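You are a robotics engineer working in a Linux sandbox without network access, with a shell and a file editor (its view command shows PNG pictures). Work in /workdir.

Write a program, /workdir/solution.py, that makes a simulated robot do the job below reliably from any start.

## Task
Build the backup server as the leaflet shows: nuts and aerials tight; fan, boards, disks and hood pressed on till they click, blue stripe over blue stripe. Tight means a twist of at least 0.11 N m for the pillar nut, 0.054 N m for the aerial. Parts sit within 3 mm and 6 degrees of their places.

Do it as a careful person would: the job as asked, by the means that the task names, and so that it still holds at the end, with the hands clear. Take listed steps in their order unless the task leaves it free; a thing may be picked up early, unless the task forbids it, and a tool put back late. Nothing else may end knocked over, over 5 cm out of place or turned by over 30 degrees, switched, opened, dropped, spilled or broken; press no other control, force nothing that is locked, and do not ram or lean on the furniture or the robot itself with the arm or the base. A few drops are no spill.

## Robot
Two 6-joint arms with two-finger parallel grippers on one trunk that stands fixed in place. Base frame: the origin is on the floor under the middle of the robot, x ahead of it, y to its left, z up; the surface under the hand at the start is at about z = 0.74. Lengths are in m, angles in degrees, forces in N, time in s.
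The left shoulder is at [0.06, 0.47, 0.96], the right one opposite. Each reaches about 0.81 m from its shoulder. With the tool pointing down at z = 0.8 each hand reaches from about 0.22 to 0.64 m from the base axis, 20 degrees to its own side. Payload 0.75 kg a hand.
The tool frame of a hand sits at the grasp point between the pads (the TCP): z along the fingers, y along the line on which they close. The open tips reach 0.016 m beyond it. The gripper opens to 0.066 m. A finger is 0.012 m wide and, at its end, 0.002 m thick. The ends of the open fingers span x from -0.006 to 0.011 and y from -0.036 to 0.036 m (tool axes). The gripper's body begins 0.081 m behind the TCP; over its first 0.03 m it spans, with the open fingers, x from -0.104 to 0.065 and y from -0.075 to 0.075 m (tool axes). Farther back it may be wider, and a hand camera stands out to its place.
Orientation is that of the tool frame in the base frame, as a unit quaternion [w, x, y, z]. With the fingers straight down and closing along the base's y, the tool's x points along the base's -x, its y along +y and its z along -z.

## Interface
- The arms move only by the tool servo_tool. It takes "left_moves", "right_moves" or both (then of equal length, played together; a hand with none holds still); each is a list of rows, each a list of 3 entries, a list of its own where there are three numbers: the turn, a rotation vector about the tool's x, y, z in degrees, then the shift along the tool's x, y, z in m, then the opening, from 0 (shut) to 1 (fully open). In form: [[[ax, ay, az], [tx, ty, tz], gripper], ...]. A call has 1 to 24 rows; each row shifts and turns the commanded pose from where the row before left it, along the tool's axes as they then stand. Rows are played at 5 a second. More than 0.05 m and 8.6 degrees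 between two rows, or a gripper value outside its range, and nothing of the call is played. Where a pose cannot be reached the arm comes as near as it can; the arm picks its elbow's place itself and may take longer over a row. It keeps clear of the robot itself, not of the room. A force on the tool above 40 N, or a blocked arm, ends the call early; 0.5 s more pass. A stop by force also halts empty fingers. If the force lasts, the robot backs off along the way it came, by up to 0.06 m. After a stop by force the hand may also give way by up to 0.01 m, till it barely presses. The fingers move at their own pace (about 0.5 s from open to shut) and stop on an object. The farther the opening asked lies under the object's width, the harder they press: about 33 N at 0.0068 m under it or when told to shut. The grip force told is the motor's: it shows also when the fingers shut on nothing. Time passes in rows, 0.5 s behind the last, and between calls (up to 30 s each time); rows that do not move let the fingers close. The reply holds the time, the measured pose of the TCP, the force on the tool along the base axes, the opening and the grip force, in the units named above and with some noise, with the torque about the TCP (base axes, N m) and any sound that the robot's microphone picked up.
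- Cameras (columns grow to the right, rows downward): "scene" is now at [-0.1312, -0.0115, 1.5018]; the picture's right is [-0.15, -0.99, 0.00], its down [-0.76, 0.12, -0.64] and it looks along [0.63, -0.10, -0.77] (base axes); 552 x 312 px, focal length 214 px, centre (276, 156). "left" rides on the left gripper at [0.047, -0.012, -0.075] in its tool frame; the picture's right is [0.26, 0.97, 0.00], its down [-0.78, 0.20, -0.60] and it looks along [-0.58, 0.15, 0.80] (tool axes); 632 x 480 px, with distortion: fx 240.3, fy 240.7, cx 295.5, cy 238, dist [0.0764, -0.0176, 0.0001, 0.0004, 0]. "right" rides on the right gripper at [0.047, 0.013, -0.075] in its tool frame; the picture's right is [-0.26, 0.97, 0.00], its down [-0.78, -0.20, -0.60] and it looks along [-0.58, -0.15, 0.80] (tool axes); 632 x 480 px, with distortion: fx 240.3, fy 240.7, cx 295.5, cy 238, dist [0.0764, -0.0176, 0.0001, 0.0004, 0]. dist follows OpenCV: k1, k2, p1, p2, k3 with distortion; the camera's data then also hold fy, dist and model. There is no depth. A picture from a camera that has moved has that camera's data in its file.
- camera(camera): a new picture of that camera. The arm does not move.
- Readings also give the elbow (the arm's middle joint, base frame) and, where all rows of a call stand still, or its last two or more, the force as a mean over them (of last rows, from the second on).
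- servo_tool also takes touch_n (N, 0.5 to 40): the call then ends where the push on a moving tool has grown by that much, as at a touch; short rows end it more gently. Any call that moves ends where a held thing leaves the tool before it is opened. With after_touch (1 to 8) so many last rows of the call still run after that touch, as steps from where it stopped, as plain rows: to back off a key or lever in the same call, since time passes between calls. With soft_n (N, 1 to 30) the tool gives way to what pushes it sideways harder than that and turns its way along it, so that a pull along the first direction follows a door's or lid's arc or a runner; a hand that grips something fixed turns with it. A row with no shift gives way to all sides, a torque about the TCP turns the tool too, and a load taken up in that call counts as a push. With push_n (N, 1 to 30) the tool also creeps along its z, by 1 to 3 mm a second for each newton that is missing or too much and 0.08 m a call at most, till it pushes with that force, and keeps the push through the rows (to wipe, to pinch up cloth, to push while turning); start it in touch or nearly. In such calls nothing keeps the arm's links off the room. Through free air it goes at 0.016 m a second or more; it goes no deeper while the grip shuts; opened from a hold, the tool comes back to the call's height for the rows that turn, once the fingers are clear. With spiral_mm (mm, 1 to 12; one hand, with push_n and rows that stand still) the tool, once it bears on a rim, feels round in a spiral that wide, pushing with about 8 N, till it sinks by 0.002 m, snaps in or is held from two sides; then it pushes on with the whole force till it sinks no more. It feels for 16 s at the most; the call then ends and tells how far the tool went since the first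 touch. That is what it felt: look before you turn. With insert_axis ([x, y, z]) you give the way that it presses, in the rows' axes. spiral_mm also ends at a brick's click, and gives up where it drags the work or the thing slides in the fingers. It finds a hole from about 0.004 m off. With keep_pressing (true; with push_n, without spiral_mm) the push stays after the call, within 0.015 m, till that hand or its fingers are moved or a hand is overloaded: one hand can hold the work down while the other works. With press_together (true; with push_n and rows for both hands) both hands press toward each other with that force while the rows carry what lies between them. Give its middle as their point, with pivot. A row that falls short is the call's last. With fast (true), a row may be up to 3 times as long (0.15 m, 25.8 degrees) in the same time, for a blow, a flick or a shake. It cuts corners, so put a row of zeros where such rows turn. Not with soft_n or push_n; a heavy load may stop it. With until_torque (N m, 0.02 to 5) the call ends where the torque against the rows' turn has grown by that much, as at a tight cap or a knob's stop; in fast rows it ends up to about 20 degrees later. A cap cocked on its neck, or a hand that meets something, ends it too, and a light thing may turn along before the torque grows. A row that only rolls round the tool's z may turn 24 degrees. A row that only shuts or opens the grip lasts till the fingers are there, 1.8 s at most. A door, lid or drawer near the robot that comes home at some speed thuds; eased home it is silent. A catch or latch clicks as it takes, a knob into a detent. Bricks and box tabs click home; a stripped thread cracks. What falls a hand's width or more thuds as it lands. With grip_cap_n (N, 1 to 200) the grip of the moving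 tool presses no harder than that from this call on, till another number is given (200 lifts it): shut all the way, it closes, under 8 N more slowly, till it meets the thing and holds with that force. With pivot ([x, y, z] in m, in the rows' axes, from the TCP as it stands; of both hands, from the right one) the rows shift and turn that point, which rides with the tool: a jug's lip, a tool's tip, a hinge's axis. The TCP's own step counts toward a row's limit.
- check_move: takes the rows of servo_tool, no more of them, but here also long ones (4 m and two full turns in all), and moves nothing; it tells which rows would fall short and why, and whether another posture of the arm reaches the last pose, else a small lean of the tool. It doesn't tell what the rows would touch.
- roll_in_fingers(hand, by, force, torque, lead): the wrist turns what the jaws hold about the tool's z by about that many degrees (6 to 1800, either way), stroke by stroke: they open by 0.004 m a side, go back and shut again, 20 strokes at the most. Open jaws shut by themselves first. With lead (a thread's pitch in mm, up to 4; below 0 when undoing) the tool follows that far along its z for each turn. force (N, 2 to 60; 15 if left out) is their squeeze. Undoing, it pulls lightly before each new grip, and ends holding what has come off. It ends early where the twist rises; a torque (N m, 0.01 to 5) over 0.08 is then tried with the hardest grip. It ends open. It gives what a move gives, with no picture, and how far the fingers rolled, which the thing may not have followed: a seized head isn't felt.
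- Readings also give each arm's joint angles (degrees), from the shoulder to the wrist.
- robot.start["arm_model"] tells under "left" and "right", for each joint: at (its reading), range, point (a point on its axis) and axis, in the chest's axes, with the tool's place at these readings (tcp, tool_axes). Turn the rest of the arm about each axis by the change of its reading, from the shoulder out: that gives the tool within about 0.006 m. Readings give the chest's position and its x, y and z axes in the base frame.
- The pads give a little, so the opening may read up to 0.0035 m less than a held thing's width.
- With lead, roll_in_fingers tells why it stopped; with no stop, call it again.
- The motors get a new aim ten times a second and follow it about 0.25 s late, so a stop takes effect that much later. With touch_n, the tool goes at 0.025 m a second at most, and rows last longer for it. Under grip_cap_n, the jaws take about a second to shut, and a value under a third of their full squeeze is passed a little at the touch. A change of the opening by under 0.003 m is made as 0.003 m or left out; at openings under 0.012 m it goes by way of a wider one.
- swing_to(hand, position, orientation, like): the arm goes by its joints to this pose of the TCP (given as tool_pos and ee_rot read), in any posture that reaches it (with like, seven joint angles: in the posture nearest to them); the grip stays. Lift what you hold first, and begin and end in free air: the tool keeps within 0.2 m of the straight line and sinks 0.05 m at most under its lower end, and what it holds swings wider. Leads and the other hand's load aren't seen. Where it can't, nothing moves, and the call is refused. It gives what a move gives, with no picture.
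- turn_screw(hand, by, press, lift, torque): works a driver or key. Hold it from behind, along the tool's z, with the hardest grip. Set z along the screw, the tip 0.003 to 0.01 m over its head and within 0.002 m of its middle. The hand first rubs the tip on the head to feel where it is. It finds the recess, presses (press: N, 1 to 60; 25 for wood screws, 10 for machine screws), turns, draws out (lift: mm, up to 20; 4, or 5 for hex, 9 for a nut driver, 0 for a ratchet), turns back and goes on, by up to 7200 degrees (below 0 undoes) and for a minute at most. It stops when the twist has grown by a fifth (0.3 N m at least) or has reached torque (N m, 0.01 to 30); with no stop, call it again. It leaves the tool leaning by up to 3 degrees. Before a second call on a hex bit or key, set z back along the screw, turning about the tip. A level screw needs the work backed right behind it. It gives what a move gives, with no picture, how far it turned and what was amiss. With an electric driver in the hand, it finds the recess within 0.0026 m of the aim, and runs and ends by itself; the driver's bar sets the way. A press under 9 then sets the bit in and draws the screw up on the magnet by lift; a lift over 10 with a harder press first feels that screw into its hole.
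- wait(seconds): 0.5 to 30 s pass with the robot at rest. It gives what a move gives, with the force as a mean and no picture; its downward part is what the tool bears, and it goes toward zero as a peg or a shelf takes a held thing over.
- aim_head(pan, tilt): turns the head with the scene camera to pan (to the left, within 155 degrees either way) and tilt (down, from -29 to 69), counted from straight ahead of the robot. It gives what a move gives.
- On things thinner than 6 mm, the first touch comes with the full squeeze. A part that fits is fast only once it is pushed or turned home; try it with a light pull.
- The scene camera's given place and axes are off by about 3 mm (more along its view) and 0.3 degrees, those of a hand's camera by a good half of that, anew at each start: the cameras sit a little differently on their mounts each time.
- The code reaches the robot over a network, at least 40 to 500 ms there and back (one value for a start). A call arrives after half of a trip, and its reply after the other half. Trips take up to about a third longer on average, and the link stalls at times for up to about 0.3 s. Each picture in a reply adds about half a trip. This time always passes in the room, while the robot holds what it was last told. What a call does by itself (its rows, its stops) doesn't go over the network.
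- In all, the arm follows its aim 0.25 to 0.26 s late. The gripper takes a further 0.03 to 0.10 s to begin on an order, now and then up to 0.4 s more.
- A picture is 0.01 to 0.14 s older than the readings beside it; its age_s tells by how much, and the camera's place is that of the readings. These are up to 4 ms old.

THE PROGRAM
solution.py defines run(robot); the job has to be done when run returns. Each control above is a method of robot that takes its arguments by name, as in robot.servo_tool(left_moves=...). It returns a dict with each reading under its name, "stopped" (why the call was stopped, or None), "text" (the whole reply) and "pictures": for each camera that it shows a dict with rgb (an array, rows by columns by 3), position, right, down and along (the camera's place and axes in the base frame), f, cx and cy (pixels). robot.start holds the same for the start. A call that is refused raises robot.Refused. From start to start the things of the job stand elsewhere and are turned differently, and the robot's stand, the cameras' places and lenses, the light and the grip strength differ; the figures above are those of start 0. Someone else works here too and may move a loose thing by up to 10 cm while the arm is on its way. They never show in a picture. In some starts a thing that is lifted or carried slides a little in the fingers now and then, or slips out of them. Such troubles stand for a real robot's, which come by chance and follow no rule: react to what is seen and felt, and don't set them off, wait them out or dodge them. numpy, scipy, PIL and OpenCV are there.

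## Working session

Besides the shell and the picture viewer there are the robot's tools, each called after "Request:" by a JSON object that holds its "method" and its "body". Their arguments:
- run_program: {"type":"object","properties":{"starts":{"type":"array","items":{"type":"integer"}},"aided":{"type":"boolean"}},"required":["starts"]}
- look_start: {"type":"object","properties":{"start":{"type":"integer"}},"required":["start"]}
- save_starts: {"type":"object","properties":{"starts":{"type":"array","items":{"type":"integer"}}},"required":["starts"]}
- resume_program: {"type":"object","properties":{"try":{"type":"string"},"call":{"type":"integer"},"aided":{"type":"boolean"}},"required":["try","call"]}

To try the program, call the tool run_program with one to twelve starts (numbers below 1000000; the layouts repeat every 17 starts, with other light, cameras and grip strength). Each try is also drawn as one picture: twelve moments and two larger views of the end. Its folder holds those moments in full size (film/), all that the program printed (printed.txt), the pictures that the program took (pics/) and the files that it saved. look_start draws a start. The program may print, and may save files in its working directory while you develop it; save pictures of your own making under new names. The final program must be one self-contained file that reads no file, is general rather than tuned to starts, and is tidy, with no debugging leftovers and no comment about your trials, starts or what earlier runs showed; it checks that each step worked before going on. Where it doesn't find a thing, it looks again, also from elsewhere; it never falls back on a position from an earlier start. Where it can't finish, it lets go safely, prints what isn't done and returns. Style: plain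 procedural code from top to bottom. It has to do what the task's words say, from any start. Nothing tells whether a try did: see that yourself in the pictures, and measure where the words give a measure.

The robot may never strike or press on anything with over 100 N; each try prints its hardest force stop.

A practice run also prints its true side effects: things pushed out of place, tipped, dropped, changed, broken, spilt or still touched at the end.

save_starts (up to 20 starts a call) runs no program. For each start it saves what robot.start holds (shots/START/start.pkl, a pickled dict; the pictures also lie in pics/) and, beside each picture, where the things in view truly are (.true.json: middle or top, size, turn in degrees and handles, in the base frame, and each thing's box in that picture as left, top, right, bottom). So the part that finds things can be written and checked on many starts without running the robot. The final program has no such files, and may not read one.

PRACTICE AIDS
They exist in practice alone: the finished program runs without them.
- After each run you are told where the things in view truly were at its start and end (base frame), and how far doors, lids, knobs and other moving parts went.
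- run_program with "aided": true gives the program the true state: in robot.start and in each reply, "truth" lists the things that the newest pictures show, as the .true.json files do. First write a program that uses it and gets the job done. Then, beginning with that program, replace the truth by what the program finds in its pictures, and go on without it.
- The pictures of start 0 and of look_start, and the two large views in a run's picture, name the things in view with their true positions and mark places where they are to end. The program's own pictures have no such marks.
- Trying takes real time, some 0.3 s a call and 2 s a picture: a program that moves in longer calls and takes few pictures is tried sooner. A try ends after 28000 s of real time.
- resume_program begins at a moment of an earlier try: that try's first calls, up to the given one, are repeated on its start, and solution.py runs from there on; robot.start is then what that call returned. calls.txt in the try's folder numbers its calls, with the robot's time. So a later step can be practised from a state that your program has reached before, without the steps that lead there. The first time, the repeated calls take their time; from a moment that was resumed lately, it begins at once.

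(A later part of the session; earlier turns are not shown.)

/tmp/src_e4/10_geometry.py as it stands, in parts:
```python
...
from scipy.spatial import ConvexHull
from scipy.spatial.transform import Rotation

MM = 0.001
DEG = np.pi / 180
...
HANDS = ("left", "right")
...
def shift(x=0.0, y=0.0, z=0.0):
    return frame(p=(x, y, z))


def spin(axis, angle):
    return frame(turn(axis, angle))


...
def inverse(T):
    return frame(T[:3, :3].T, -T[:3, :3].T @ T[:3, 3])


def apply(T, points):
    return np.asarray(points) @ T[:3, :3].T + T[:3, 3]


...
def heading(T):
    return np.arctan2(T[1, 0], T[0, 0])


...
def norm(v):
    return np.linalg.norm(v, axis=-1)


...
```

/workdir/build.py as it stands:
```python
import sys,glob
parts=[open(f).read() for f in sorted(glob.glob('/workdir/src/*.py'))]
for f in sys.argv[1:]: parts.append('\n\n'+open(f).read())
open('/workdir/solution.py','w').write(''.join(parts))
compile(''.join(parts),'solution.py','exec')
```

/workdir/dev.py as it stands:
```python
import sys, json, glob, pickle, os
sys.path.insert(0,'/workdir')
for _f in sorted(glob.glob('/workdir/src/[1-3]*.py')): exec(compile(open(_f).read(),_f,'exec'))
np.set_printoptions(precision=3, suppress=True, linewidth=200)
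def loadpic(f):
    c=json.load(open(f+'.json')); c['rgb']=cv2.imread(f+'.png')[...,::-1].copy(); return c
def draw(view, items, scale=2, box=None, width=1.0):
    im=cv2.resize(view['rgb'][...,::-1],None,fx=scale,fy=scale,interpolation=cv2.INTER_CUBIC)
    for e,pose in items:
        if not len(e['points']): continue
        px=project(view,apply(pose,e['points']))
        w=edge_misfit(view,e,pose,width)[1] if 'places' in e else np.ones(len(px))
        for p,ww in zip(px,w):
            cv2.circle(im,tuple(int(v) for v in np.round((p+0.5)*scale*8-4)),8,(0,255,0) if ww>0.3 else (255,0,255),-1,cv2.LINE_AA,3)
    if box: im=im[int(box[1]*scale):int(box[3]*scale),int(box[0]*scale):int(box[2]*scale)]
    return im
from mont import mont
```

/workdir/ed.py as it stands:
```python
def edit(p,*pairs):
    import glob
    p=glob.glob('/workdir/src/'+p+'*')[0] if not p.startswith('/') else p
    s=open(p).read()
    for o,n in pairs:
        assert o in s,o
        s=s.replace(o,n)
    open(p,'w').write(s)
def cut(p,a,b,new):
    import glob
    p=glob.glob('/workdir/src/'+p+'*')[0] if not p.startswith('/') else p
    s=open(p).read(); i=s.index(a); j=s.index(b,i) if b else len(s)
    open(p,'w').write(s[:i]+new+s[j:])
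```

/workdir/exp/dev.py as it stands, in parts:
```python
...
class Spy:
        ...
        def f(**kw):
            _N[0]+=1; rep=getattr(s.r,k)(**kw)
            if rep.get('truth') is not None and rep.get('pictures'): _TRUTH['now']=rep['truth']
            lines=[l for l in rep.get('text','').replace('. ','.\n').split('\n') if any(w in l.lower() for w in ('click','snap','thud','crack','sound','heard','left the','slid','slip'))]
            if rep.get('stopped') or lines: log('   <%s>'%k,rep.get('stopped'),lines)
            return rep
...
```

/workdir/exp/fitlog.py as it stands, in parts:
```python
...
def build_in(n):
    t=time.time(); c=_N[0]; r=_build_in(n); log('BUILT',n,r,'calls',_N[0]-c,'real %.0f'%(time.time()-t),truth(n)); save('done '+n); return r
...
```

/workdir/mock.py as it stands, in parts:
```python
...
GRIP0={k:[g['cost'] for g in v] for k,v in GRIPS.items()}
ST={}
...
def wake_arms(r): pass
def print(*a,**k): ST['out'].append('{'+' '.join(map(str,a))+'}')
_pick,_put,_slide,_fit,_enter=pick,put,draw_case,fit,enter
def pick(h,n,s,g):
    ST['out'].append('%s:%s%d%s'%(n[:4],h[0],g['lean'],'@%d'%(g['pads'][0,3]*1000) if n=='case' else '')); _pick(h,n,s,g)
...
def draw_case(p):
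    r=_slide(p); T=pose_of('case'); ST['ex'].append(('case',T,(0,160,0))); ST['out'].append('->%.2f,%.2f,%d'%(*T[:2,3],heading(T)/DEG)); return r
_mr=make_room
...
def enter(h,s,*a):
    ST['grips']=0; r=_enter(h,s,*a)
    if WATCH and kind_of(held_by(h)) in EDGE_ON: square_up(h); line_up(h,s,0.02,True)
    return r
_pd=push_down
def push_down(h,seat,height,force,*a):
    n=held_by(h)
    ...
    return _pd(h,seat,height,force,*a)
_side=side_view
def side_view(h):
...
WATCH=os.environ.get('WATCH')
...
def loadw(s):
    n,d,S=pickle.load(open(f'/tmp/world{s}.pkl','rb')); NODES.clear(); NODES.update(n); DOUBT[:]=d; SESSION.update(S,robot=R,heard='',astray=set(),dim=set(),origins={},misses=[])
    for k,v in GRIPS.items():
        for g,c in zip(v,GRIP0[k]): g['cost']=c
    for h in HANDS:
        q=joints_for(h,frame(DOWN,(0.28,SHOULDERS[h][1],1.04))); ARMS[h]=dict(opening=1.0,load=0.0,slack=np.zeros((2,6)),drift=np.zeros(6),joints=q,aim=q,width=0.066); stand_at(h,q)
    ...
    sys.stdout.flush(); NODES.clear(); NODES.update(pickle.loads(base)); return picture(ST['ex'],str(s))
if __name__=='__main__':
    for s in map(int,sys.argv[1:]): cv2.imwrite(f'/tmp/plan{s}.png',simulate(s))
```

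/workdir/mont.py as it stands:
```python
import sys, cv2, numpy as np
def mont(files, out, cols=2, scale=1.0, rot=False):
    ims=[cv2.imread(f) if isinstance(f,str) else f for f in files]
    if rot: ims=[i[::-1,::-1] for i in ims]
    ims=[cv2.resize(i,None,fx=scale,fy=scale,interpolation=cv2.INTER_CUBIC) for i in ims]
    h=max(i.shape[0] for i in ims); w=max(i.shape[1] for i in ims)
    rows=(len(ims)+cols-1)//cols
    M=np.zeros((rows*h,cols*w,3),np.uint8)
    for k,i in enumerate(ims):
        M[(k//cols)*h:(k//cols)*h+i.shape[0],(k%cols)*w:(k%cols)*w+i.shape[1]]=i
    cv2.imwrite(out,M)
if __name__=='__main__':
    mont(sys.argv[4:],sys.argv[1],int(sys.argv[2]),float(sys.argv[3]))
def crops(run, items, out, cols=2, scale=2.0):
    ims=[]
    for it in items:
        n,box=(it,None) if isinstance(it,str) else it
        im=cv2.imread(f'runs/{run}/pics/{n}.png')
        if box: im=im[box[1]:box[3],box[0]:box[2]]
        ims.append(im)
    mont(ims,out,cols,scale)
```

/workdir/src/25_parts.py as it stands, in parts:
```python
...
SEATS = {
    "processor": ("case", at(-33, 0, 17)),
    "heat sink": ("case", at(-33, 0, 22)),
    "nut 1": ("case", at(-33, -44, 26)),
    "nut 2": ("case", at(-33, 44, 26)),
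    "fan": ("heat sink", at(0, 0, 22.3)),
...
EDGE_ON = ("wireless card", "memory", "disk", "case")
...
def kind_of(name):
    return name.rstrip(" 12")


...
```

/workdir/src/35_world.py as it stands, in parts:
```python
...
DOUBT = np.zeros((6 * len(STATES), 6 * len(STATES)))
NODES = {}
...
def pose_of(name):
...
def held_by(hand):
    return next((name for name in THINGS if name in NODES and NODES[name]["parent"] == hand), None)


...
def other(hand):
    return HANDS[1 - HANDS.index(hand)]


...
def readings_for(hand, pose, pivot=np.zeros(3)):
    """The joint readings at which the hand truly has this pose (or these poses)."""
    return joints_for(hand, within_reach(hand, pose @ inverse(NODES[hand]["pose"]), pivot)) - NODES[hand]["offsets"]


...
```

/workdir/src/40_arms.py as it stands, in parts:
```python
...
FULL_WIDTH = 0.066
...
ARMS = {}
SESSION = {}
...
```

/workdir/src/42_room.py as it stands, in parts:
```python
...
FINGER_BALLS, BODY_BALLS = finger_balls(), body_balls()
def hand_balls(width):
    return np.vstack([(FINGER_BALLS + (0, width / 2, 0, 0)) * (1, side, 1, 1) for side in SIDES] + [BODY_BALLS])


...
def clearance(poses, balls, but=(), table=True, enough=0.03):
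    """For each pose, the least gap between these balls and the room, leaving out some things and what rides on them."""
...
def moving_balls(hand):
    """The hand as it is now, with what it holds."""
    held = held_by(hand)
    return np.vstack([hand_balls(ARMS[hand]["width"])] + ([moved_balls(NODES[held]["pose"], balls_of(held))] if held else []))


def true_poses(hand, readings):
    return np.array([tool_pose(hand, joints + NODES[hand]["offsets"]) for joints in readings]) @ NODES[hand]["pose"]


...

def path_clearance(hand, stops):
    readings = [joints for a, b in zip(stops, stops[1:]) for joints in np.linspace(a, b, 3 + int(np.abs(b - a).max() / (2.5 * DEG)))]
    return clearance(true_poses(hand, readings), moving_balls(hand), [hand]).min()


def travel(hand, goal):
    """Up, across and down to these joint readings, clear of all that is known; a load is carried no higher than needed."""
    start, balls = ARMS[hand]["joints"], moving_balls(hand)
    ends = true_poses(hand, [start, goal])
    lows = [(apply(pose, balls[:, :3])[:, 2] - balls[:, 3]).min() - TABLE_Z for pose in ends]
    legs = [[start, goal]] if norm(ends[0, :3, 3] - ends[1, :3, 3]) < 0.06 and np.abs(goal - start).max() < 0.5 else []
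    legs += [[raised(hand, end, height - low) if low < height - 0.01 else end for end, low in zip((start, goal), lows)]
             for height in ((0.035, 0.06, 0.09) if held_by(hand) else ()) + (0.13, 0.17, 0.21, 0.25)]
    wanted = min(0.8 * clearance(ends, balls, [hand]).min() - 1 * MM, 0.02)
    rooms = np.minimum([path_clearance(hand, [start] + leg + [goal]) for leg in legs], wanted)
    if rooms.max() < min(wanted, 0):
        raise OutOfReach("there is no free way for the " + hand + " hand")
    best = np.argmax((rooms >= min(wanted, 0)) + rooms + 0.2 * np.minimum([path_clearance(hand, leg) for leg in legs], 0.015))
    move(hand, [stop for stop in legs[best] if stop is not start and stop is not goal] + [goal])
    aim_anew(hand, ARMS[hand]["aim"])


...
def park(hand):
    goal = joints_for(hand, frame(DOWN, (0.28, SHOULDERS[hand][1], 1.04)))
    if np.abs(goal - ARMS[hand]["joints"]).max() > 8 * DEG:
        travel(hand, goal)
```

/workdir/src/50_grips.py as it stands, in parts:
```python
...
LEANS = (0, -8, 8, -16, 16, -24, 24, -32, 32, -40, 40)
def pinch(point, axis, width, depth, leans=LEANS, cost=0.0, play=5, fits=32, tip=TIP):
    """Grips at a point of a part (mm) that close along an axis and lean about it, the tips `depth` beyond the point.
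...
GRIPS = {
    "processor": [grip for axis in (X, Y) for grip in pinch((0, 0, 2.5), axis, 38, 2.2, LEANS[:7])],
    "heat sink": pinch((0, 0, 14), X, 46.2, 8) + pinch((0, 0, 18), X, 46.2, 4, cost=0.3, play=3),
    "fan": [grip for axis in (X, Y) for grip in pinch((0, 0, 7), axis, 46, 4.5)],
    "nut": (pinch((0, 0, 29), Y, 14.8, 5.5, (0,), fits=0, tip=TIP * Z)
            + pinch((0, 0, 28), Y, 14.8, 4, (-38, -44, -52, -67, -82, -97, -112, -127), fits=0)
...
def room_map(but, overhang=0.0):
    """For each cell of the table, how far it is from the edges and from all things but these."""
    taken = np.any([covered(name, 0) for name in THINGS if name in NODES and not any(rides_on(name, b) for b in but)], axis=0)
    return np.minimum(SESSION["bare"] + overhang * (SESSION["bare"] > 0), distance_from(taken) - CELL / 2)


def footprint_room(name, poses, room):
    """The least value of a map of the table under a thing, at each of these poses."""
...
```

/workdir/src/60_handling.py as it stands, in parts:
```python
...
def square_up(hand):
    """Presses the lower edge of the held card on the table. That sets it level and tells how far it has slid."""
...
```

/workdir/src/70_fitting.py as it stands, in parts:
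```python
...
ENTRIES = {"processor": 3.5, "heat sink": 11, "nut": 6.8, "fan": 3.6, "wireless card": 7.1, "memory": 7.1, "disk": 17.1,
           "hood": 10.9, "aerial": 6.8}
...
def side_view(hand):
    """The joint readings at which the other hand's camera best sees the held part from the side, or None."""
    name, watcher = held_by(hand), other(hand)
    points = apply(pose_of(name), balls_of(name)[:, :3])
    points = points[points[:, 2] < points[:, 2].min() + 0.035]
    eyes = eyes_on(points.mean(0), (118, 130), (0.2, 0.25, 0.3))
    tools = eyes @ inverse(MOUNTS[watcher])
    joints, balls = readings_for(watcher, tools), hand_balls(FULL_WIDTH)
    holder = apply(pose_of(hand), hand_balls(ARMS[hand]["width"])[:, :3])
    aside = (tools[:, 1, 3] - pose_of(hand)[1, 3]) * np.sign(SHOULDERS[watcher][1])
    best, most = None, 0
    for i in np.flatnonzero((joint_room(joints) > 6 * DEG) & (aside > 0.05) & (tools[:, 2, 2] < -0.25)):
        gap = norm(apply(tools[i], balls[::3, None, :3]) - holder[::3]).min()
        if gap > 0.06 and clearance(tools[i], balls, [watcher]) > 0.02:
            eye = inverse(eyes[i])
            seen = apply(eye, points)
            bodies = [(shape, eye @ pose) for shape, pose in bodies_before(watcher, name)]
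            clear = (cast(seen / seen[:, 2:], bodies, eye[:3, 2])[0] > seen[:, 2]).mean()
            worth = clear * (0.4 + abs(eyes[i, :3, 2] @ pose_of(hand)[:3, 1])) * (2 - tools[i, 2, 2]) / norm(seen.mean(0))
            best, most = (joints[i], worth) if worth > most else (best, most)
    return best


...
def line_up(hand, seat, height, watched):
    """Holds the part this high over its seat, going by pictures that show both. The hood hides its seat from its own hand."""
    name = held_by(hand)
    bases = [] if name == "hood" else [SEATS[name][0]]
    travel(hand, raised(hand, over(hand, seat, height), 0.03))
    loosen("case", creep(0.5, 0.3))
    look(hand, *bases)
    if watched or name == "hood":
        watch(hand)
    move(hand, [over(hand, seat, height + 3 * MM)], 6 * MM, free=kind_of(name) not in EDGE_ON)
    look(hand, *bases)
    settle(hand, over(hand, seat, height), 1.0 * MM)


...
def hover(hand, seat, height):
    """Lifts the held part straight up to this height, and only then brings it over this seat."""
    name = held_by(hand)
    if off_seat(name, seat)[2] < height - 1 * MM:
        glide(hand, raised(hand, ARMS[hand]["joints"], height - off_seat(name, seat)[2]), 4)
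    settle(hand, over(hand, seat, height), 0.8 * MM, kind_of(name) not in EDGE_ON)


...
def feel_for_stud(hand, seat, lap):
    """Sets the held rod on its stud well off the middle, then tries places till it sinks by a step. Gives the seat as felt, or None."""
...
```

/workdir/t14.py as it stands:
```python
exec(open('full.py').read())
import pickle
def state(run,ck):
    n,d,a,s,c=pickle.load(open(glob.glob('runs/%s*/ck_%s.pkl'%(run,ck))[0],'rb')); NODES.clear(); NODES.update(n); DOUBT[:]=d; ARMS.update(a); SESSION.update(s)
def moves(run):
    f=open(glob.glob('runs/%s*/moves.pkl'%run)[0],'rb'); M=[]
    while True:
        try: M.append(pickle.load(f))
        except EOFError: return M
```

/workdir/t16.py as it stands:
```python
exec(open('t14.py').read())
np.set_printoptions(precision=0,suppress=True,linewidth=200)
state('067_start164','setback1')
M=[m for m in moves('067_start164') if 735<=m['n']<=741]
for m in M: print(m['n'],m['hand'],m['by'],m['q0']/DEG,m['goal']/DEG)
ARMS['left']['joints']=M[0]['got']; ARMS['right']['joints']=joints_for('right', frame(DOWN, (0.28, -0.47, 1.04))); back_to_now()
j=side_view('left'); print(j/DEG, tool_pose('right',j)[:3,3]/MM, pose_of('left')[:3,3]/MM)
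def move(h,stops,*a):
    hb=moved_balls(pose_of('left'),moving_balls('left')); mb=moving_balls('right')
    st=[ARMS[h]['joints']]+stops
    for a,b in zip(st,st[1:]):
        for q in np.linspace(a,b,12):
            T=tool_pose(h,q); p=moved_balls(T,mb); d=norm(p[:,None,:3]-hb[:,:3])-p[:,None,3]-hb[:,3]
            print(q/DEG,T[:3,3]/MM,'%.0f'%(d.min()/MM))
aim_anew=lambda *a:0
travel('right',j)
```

```bash
cd /workdir && cat > /tmp/e.py <<'E'
from ed import *
edit('42',
('''def path_clearance(hand, stops):
    readings = [joints for a, b in zip(stops, stops[1:]) for joints in np.linspace(a, b, 3 + int(np.abs(b - a).max() / (2.5 * DEG)))]
    return clearance(true_poses(hand, readings), moving_balls(hand), [hand]).min()
''','''def gap_to_other(hand, poses):
    """For each of these poses of a hand, how far it is from the other hand."""
    own, far = (np.vstack([hand_balls(ARMS[one]["width"])[:-len(BODY_BALLS):7], BODY_BALLS]) for one in (hand, other(hand)))
    tools = inverse(pose_of(other(hand))) @ poses
    return np.array([(cdist(apply(tool, own[:, :3]), far[:, :3]) - own[:, 3:] - far[:, 3]).min() for tool in tools])


def path_clearance(hand, stops):
    """The least room that a hand and its load have on the way through these joint readings."""
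    readings = [joints for a, b in zip(stops, stops[1:]) for joints in np.linspace(a, b, 3 + int(np.abs(b - a).max() / (2.5 * DEG)))]
    poses = true_poses(hand, readings)
    return min(clearance(poses, moving_balls(hand), [hand]).min(), gap_to_other(hand, poses).min() - 0.015)
'''),
('''    wanted = min(0.8 * clearance(ends, balls, [hand]).min() - 1 * MM, 0.02)
''','''    at_ends = min(path_clearance(hand, [end, end]) for end in (start, goal))
    wanted = min(at_ends - 0.2 * abs(at_ends) - 1 * MM, 0.02)
'''))
edit('70',
('''    joints, balls = readings_for(watcher, tools), hand_balls(FULL_WIDTH)
    holder = apply(pose_of(hand), hand_balls(ARMS[hand]["width"])[:, :3])
''','''    joints = readings_for(watcher, tools)
'''),
('''        gap = norm(apply(tools[i], balls[::3, None, :3]) - holder[::3]).min()
        if gap > 0.06 and clearance(tools[i], balls, [watcher]) > 0.02:
''','''        if gap_to_other(watcher, tools[i:i + 1])[0] > 0.035 and clearance(tools[i], hand_balls(FULL_WIDTH), [watcher]) > 0.02:
'''),
('''            best, most = (joints[i], worth) if worth > most else (best, most)
''','''            if worth > most and path_clearance(watcher, [ARMS[watcher]["joints"], joints[i]]) > 0.01:
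                best, most = joints[i], worth
'''),
('''    bases = [] if name == "hood" else [SEATS[name][0]]
''','''    bases = [] if name == "hood" else [SEATS[name][0]]
    park(other(hand))
'''))
edit('50',
('''    "heat sink": pinch((0, 0, 14), X, 46.2, 8) + pinch((0, 0, 18), X, 46.2, 4, cost=0.3, play=3),
''','''    "heat sink": (pinch((0, 0, 14), X, 46.2, 8) + pinch((0, 0, 18), X, 46.2, 4, cost=0.3, play=3)
                  + pinch((0, 0, 23), Y, 51, 6, LEANS[:7], cost=0.8, fits=-1)),
'''))
E
PYTHONPATH=. python3 /tmp/e.py; head -14 src/10_geometry.py; sed -i 's/^from scipy.spatial.transform import Rotation/from scipy.spatial.distance import cdist\nfrom scipy.spatial.transform import Rotation/' src/10_geometry.py; python3 t16.py; ls /tmp/world*.pkl | wc -l
```

```text
import numpy as np
import cv2
from scipy.spatial import ConvexHull
from scipy.spatial.transform import Rotation

MM = 0.001
DEG = np.pi / 180
TABLE_Z = 0.74
HANDS = ("left", "right")
X, Y, Z = np.eye(3)


# ---------------------------------------------------------------- frames

737 left travel [ -50.   12.  129.    3.   39. -140.] [-67.  25.  93.   3.  63.  34.]
[ 42.  28.  94.  60.  61. 135.] [314. -31. 911.] [238.  63. 869.]
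[  0. -26. 119.   0.  87.   0.] [ 280. -470. 1040.] 374
[  4. -21. 117.   5.  85.  12.] [ 302. -435. 1033.] 346
[  8. -16. 115.  11.  82.  25.] [ 320. -397. 1025.] 319
[ 12. -11. 112.  16.  80.  37.] [ 335. -357. 1017.] 292
[ 15.  -6. 110.  22.  78.  49.] [ 345. -316. 1008.] 262
[ 19.  -1. 108.  27.  75.  61.] [ 352. -274.  998.] 233
[ 23.   4. 105.  33.  73.  74.] [ 354. -231.  988.] 201
[ 27.   8. 103.  38.  71.  86.] [ 353. -189.  975.] 157
[ 31.  13. 101.  44.  68.  98.] [ 349. -147.  962.] 114
[ 35.  18.  99.  49.  66. 111.] [ 340. -107.  947.] 78
[ 39.  23.  96.  55.  64. 123.] [329. -68. 930.] 53
[ 42.  28.  94.  60.  61. 135.] [314. -31. 911.] 30
17
```

```bash
cd /workdir && cat > mock2.py <<'E'
import sys
_a=sys.argv[1:]; sys.argv=sys.argv[:1]
exec(open('mock.py').read().split("if __name__")[0])
class Stop(BaseException): pass
_pick2=pick; TG=[None]; CUR=[None]
def pick(h,n,s,g):
    if n==TG[0]: TG[0]=None; raise Stop()
    _pick2(h,n,s,g)
def snap(): return pickle.dumps((NODES,DOUBT,{h:{k:v for k,v in ARMS[h].items() if k!='grip'} for h in HANDS},{k:v for k,v in SESSION.items() if k!='robot'}))
def restore(b):
    n,d,a,s=pickle.loads(b); NODES.clear(); NODES.update(n); DOUBT[:]=d; ARMS.update(a); SESSION.update(s)
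    for k,v in GRIPS.items():
        for g,c in zip(v,GRIP0[k]): g['cost']=c
def trial(s,things,count,seed):
  rng=np.random.default_rng(seed+s); names=list(SEATS)
  for thing in things:
    loadw(s); ST.update(calls=0,rows=0,looks=0,warn=[],out=[],ex=[],name='',grips=0); TG[0]=thing; base=snap(); i=0
    try:
        for i,n in enumerate(names): build_in(n)
    except Stop: pass
    base=snap(); last=names.index(thing)
    for k in range(count):
        restore(base); P=pose_of(thing); room=room_map([thing])
        for _ in range(500):
            a=rng.uniform(0,2*np.pi); r=rng.uniform(0.04,0.1); Q=shift(r*np.cos(a),r*np.sin(a))@shift(*P[:3,3])@spin(Z,rng.uniform(-0.3,0.3))@shift(*-P[:3,3])@P
            if footprint_room(thing,Q,room)>0.004: break
        else: continue
        NODES[thing]['pose']=Q; ST.update(out=[],warn=[]); t=time.time(); SAVE=snap()
        ok=all(build_in(n) for n in names[i:last+1])
        sys.stdout.write('%s %d %s %s %.0fs %s %s\n'%('ok  ' if ok else 'FAIL',s,thing,np.round(np.r_[Q[:2,3]/MM,heading(Q)/DEG]),time.time()-t,' '.join(ST['out'])[:150],list(dict.fromkeys(ST['warn']))[:2] or '')); sys.stdout.flush()
        if not ok: open('/tmp/fail_%d_%s_%d.pkl'%(s,thing.replace(' ',''),k),'wb').write(pickle.dumps((SAVE,i,last)))
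if __name__=='__main__':
    for s in map(int,_a[2:]): trial(s,_a[0].split(','),int(_a[1]),0)
E
export OMP_NUM_THREADS=1 OPENBLAS_NUM_THREADS=1
(timeout 560 python3 mock2.py "heat sink" 6 23 0 1 2 3 4 5 7 8 > /tmp/a.txt 2>&1 & timeout 560 python3 mock2.py "heat sink" 6 9 10 11 12 13 14 15 16 > /tmp/b.txt 2>&1; wait); cat /tmp/a.txt /tmp/b.txt | cut -c1-4 | sort | uniq -c; cat /tmp/a.txt /tmp/b.txt | grep -v "^ok.*[a-z0-9] $" | cut -c1-260
```

```text
     79 ok  
```

```bash
cd /workdir && export OMP_NUM_THREADS=1 OPENBLAS_NUM_THREADS=1
(python3 mock2.py "fan,nut 1,nut 2" 4 23 0 1 2 3 4 5 7 8 > /tmp/a.txt 2>&1 & python3 mock2.py "fan,nut 1,nut 2" 4 9 10 11 12 13 14 15 16 > /tmp/b.txt 2>&1; wait); cat /tmp/a.txt /tmp/b.txt | cut -c1-4 | sort | uniq -c; cat /tmp/a.txt /tmp/b.txt | grep -v "^ok.*[a-z0-9] $" | cut -c1-260
```

```text
Still running in the background as job /tmp/bash_jobs.1000/c607a707b867 (pid 18559).
```

```bash
cat /tmp/a.txt /tmp/b.txt | cut -c1-4 | sort | uniq -c; cat /tmp/a.txt /tmp/b.txt | grep -v "^ok.*[a-z0-9] $" | cut -c1-260; tail -n1 /tmp/a.txt /tmp/b.txt
```

```text
     15 FAIL
FAIL 23 fan [ 331. -101.   -0.] 162s nut :r-67 v case:r8@45 ->0.35,0.04,-101 proc:l0 heat:l0 nut :l-52 v nut :l0 {Setback with the nut 1: the nut 1 does not go in} v nut :l0 {Setback with 
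FAIL 23 fan [321. -98. -11.] 152s nut :r-67 v case:r8@45 ->0.35,0.04,-101 proc:l0 heat:l0 nut :l-52 v nut :l0 {Setback with the nut 1: the nut 1 does not go in} v nut :l0 {Setback with 
FAIL 23 fan [ 322. -101.    2.] 148s nut :r-67 v case:r8@45 ->0.35,0.04,-101 proc:l0 heat:l0 nut :l-52 v nut :l0 {Setback with the nut 1: the nut 1 does not go in} v nut :l0 {Setback with 
FAIL 23 fan [340.  -4.  -1.] 160s fan:l-8 v nut :r-67 v case:r8@45 ->0.36,0.02,-101 proc:l0 heat:l0 nut :r-82 v nut :l-44 v nut :l0 {Setback with the nut 1: the nut 1 does not go in} v 
FAIL 23 nut 1 [ 284. -197.  133.] 148s nut :r-82 v nut :l-44 v nut :l0 {Setback with the nut 1: the nut 1 does not go in} v nut :l0 {Setback with the nut 1: the nut 1 does not go in} v nut  
FAIL 23 nut 1 [ 287. -174.  110.] 140s nut :l-52 v nut :l0 {Setback with the nut 1: the nut 1 does not go in} v nut :l0 {Setback with the nut 1: the nut 1 does not go in} v nut :l0 {Setback 
FAIL 23 nut 1 [ 352. -122.  105.] 136s nut :l-67 v nut :l0 {Setback with the nut 1: the nut 1 does not go in} v nut :l0 {Setback with the nut 1: the nut 1 does not go in} v nut :l0 {Setback 
FAIL 9 fan [259.   4.  65.] 129s nut :l0 {Setback with the nut 1: the nut 1 does not go in} v nut :l0 {Setback with the nut 1: the nut 1 does not go in} v nut :l0 {Setback with the nu 
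FAIL 9 fan [252.   5.  79.] 121s nut :l0 {Setback with the nut 1: the nut 1 does not go in} v nut :l0 {Setback with the nut 1: the nut 1 does not go in} v nut :l0 {Setback with the nu 
FAIL 9 fan [256. 132.  68.] 116s nut :l0 {Setback with the nut 1: the nut 1 does not go in} v nut :l0 {Setback with the nut 1: the nut 1 does not go in} v nut :l0 {Setback with the nu 
FAIL 9 fan [249.  -1.  65.] 119s nut :l0 {Setback with the nut 1: the nut 1 does not go in} v nut :l0 {Setback with the nut 1: the nut 1 does not go in} v nut :l0 {Setback with the nu 
FAIL 9 nut 1 [317.   3.  93.] 139s nut :l-67 v case:r24@45 ->0.39,0.05,-108 proc:l-8 heat:l0 nut :l0 {Setback with the nut 1: there is no free way for the right hand} v fan:l0 v case:l0 
FAIL 9 nut 1 [323. -30. 111.] 145s nut :l-52 v case:r24@45 ->0.39,0.05,-108 proc:l-8 heat:l0 nut :l0 {Setback with the nut 1: there is no free way for the right hand} v fan:l0 v case:l0 
FAIL 9 nut 1 [325.  94. 106.] 146s nut :l-67 v case:r24@45 ->0.39,0.05,-108 proc:l-8 heat:l0 nut :l0 {Setback with the nut 1: there is no free way for the right hand} v fan:l0 v case:l0 
FAIL 9 nut 1 [395.  67. 106.] 143s nut :l-67 v case:r24@45 ->0.39,0.05,-108 proc:l-8 heat:l0 nut :l0 {Setback with the nut 1: there is no free way for the right hand} v fan:l0 v case:l0 
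==> /tmp/a.txt <==
FAIL 23 nut 1 [ 352. -122.  105.] 136s nut :l-67 v nut :l0 {Setback with the nut 1: the nut 1 does not go in} v nut :l0 {Setback with the nut 1: the nut 1 does not go in} v nut :l0 {Setback 

==> /tmp/b.txt <==
FAIL 9 nut 1 [395.  67. 106.] 143s nut :l-67 v case:r24@45 ->0.39,0.05,-108 proc:l-8 heat:l0 nut :l0 {Setback with the nut 1: there is no free way for the right hand} v fan:l0 v case:l0 
```

```bash
cd /workdir && kill -- -$(cat /tmp/bash_jobs.1000/c607a707b867/pid); python3 - <<'E'
s=open('mock.py').read()
s=s.replace("_side=side_view","def feel_for_stud(h,seat,lap): hover(h,seat,0.011); return seat\n_side=side_view")
s=s.replace("    if WATCH and kind_of(held_by(h)) in EDGE_ON: square_up(h); line_up(h,s,0.02,True)\n    return r","    return r")
s=s.replace("    ST['grips']=0; r=_enter(h,s,*a)","    ST['grips']=0\n    if WATCH:\n        line_up(h,s,(ENTRIES[kind_of(held_by(h))]+3)*MM,True)\n        if kind_of(held_by(h)) in EDGE_ON: square_up(h)\n    r=_enter(h,s,*a)")
s=s.replace("def print(*a,**k): ST['out'].append('{'+' '.join(map(str,a))+'}')","def print(*a,**k):\n    import traceback\n    ST['out'].append('{'+' '.join(map(str,a))+'}'+('/'.join(f.name for f in traceback.extract_tb(a[-1].__traceback__)[-5:]) if isinstance(a[-1],Exception) else ''))")
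open('mock.py','w').write(s)
E
export OMP_NUM_THREADS=1 OPENBLAS_NUM_THREADS=1; WATCH=1 timeout 570 python3 mock.py 9 10 11 > /tmp/a.txt 2>&1 & WATCH=1 timeout 570 python3 mock.py 23 0 1 > /tmp/b.txt 2>&1; wait; cat /tmp/a.txt /tmp/b.txt | cut -c1-900
```

```text
9 heat:l0 v nut :l-38 v case:r24@45 ->0.39,0.05,-108 proc:l-8 heat:l0 nut :l0 nut :l-112 v nut :l-52 v nut :l0 fan:l0 cards hood:r16 aeri:r0 v aeri:l0 aeri:r0 OK | calls 1014 rows 5476 est 1906s cpu 72
10 fan:l8 v case:l-24@45 ->0.36,-0.00,10 proc:r0 heat:l0 ROOMinf peg :r16 >1.0 nut :r-67 v nut :r0 nut :r-52 v nut :r0 fan:l0 wire:l-8 memo:l0 memo:l0 disk:l0 disk:l-8 hood:r0 aeri:r0 aeri:r-30 aeri:l0 OK | calls 989 rows 5331 est 1857s cpu 67
11 heat:l0 v fan:l0 v case:l32@13 ->0.34,0.04,163 proc:r-8 heat:l0 nut :l-67 v nut :l0 nut :l-44 v nut :l0 fan:l0 cards hood:r8 aeri:r0 aeri:r0 OK | calls 1009 rows 5312 est 1870s cpu 66
23 heat:l0 v fan:l-8 v nut :r-67 v case:r8@45 ->0.36,0.02,-101 proc:l0 heat:l0 nut :r-82 v nut :l-44 v nut :l0 nut :l0 fan:l-8 wire:l0 memo:l0 memo:l0 disk:l0 disk:l8 hood:r8 aeri:r-30 aeri:l0 aeri:r-20 aeri:r0 OK | calls 1003 rows 5342 est 1871s cpu 74
0 heat:l0 v fan:l0 v nut :l-52 v case:l32@13 ->0.34,0.02,169 proc:r0 heat:l0 nut :l0 nut :r-82 v nut :r-52 v nut :r0 fan:l0 cards hood:r0 aeri:r0 aeri:r0 OK | calls 1034 rows 5642 est 1956s cpu 72
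1 heat:l0 v fan:l0 v case:r32@77 ->0.38,0.06,-112 proc:l-16 heat:l0 nut :r-52 v nut :l0 nut :r-82 v nut :r-44 v nut :l0 {Setback with the nut 2: there is no free way for the right hand}fit/enter/line_up/watch/travel v case:l0@45 ->0.38,0.05,-107 nut :l0 fan:l0 cards hood:r16 aeri:r-40 aeri:l0 aeri:r0 OK | calls 1063 rows 5705 est 1991s cpu 82
```

```bash
cd /workdir && cat > /tmp/e.py <<'E'
from ed import *
edit('42',
('''             for height in ((0.035, 0.06, 0.09) if held_by(hand) else ()) + (0.13, 0.17, 0.21, 0.25)]
''','''             for height in ((0.035, 0.06, 0.09) if held_by(hand) else ()) + (0.13, 0.17, 0.21, 0.25, 0)]
'''))
E
PYTHONPATH=. python3 /tmp/e.py; export OMP_NUM_THREADS=1 OPENBLAS_NUM_THREADS=1; WATCH=1 timeout 570 python3 mock.py 1 2 3 4 5 7 8 > /tmp/a.txt 2>&1 & WATCH=1 timeout 570 python3 mock.py 12 13 14 15 16 > /tmp/b.txt 2>&1; wait; cat /tmp/a.txt /tmp/b.txt | cut -c1-700
```

```text
1 heat:l0 v fan:l0 v case:r32@77 ->0.38,0.06,-112 proc:l-16 heat:l0 nut :r-52 v nut :l0 nut :r-82 v nut :r-44 v nut :l0 fan:l0 cards hood:r16 aeri:r-40 aeri:l0 aeri:r0 OK | calls 1017 rows 5338 est 1881s cpu 73
2 heat:l0 v fan:l0 v nut :l-67 v case:l-16@0 ->0.44,0.11,84 proc:l0 heat:l0 nut :l-67 v nut :l0 nut :l0 fan:l0 wire:l16 memo:l0 memo:l0 disk:l0 disk:l8 hood:r-40 aeri:r-20 aeri:l0 aeri:r-50 aeri:l0 OK | calls 1011 rows 5710 est 1951s cpu 62
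3 heat:l0 v fan:r0 v nut :l-67 v case:l0@-79 ->0.53,0.06,23 case:l-24@45 ->0.35,0.09,93 proc:l-8 heat:l0 nut :l0 nut :r-82 v nut :r-44 v nut :r0 fan:r-8 cards hood:r-24 aeri:r0 aeri:r-30 aeri:l0 OK | calls 1067 rows 5993 est 2052s cpu 68
4 heat:l0 v case:l0@45 ->0.42,0.15,81 proc:l0 heat:l0 nut :r-52 v nut :l0 nut :r-44 v nut :l0 fan:l0 cards hood:r-48 aeri:r-20 aeri:l0 aeri:r0 v aeri:l0 OK | calls 1011 rows 5862 est 1981s cpu 76
5 fan:l0 v case:r32@45 ->0.58,-0.02,-69 case:r40@13 ->0.57,0.01,-23 case:l-16@-79 ->0.42,0.05,5 proc:r16 heat:l-8 nut :r-67 v nut :r0 nut :r-44 v nut :l0 fan:l0 wire:l0 memo:l0 memo:l0 disk:l-8 disk:l-8 hood:r-32 aeri:r-20 aeri:l0 aeri:r-50 aeri:l0 OK | calls 1043 rows 5649 est 1964s cpu 59
7 heat:l0 v case:l16@-79 ->0.39,0.06,-4 proc:l-8 heat:l0 nut :r-67 v nut :r0 nut :r-82 v nut :r-44 v nut :l0 fan:l0 cards hood:r-40 aeri:r-30 aeri:l0 aeri:r-40 aeri:l0 OK | calls 1005 rows 5369 est 1878s cpu 70
8 fan:l0 v case:l0@-79 ->0.44,0.10,28 proc:l0 heat:l0 nut :r-82 v nut :l-52 v nut :l0 nut :l-52 v nut :l0 fan:l0 cards hood:r-40 aeri:l-20 aeri:l0 aeri:l-30 aeri:l0 OK | calls 1002 rows 5392 est 1880s cpu 69
12 fan:l0 v nut :l-38 v case:l0@45 ->0.45,0.14,45 proc:l0 heat:l0 nut :l-97 v nut :l-44 v nut :l0 nut :l0 fan:l0 cards hood:r-48 aeri:l-20 aeri:l0 aeri:l-30 aeri:l0 OK | calls 988 rows 5065 est 1803s cpu 65
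13 heat:l0 v nut :l-38 v case:l8@13 ->0.45,0.10,26 proc:l0 heat:l0 nut :l0 nut :l-127 v nut :l-44 v nut :l0 fan:l0 cards hood:r-40 aeri:l-20 aeri:l0 aeri:r0 v aeri:l0 OK | calls 1013 rows 5411 est 1893s cpu 60
14 fan:l0 v nut :r-52 v case:r16@45 ->0.38,0.03,-100 proc:r16 heat:l0 nut :l-67 v nut :l0 nut :l0 fan:l0 wire:l0 memo:l0 memo:l0 disk:l0 disk:l8 hood:r8 aeri:r-40 aeri:l0 aeri:r0 OK | calls 968 rows 5086 est 1792s cpu 56
15 heat:l0 v nut :l-44 v case:l16@-79 ->0.37,0.06,1 proc:r8 heat:l0 nut :r-52 v nut :r0 nut :l0 fan:l0 cards hood:r-24 aeri:r-20 aeri:l0 aeri:r-40 aeri:l0 OK | calls 989 rows 5263 est 1844s cpu 62
16 heat:l0 v case:l0@13 ->0.44,0.06,18 proc:l0 heat:l0 nut :l-97 v nut :l-44 v nut :l0 nut :l-67 v nut :l0 fan:l0 wire:l-8 memo:l0 memo:l0 disk:l0 disk:l-8 hood:r-32 aeri:l-20 aeri:l0 aeri:l-30 aeri:l0 OK | calls 985 rows 5348 est 1858s cpu 69
```

```bash
cd /workdir && export OMP_NUM_THREADS=1 OPENBLAS_NUM_THREADS=1; sed -i 's/ok=all(build_in(n) for n in names\[i:last+1\])/ok=all(build_in(n) for n in names[i:(last if thing!="fan" or i>3 else i)+1]) and (thing!="fan" or i>3 or picking_costs(thing)[1].min()<9)/' mock2.py; rm -f /tmp/fail_*; 
nohup sh -c 'python3 mock2.py "nut 1,nut 2,fan" 4 23 0 1 2 3 4 5 7 8 9 10 11 12 13 14 15 16 > /tmp/a.txt 2>&1' >/dev/null 2>&1 &
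python3 build.py exp/dev.py exp/fitlog.py; rm -rf runs/0[0-3]*
```

```text
(no output)
```

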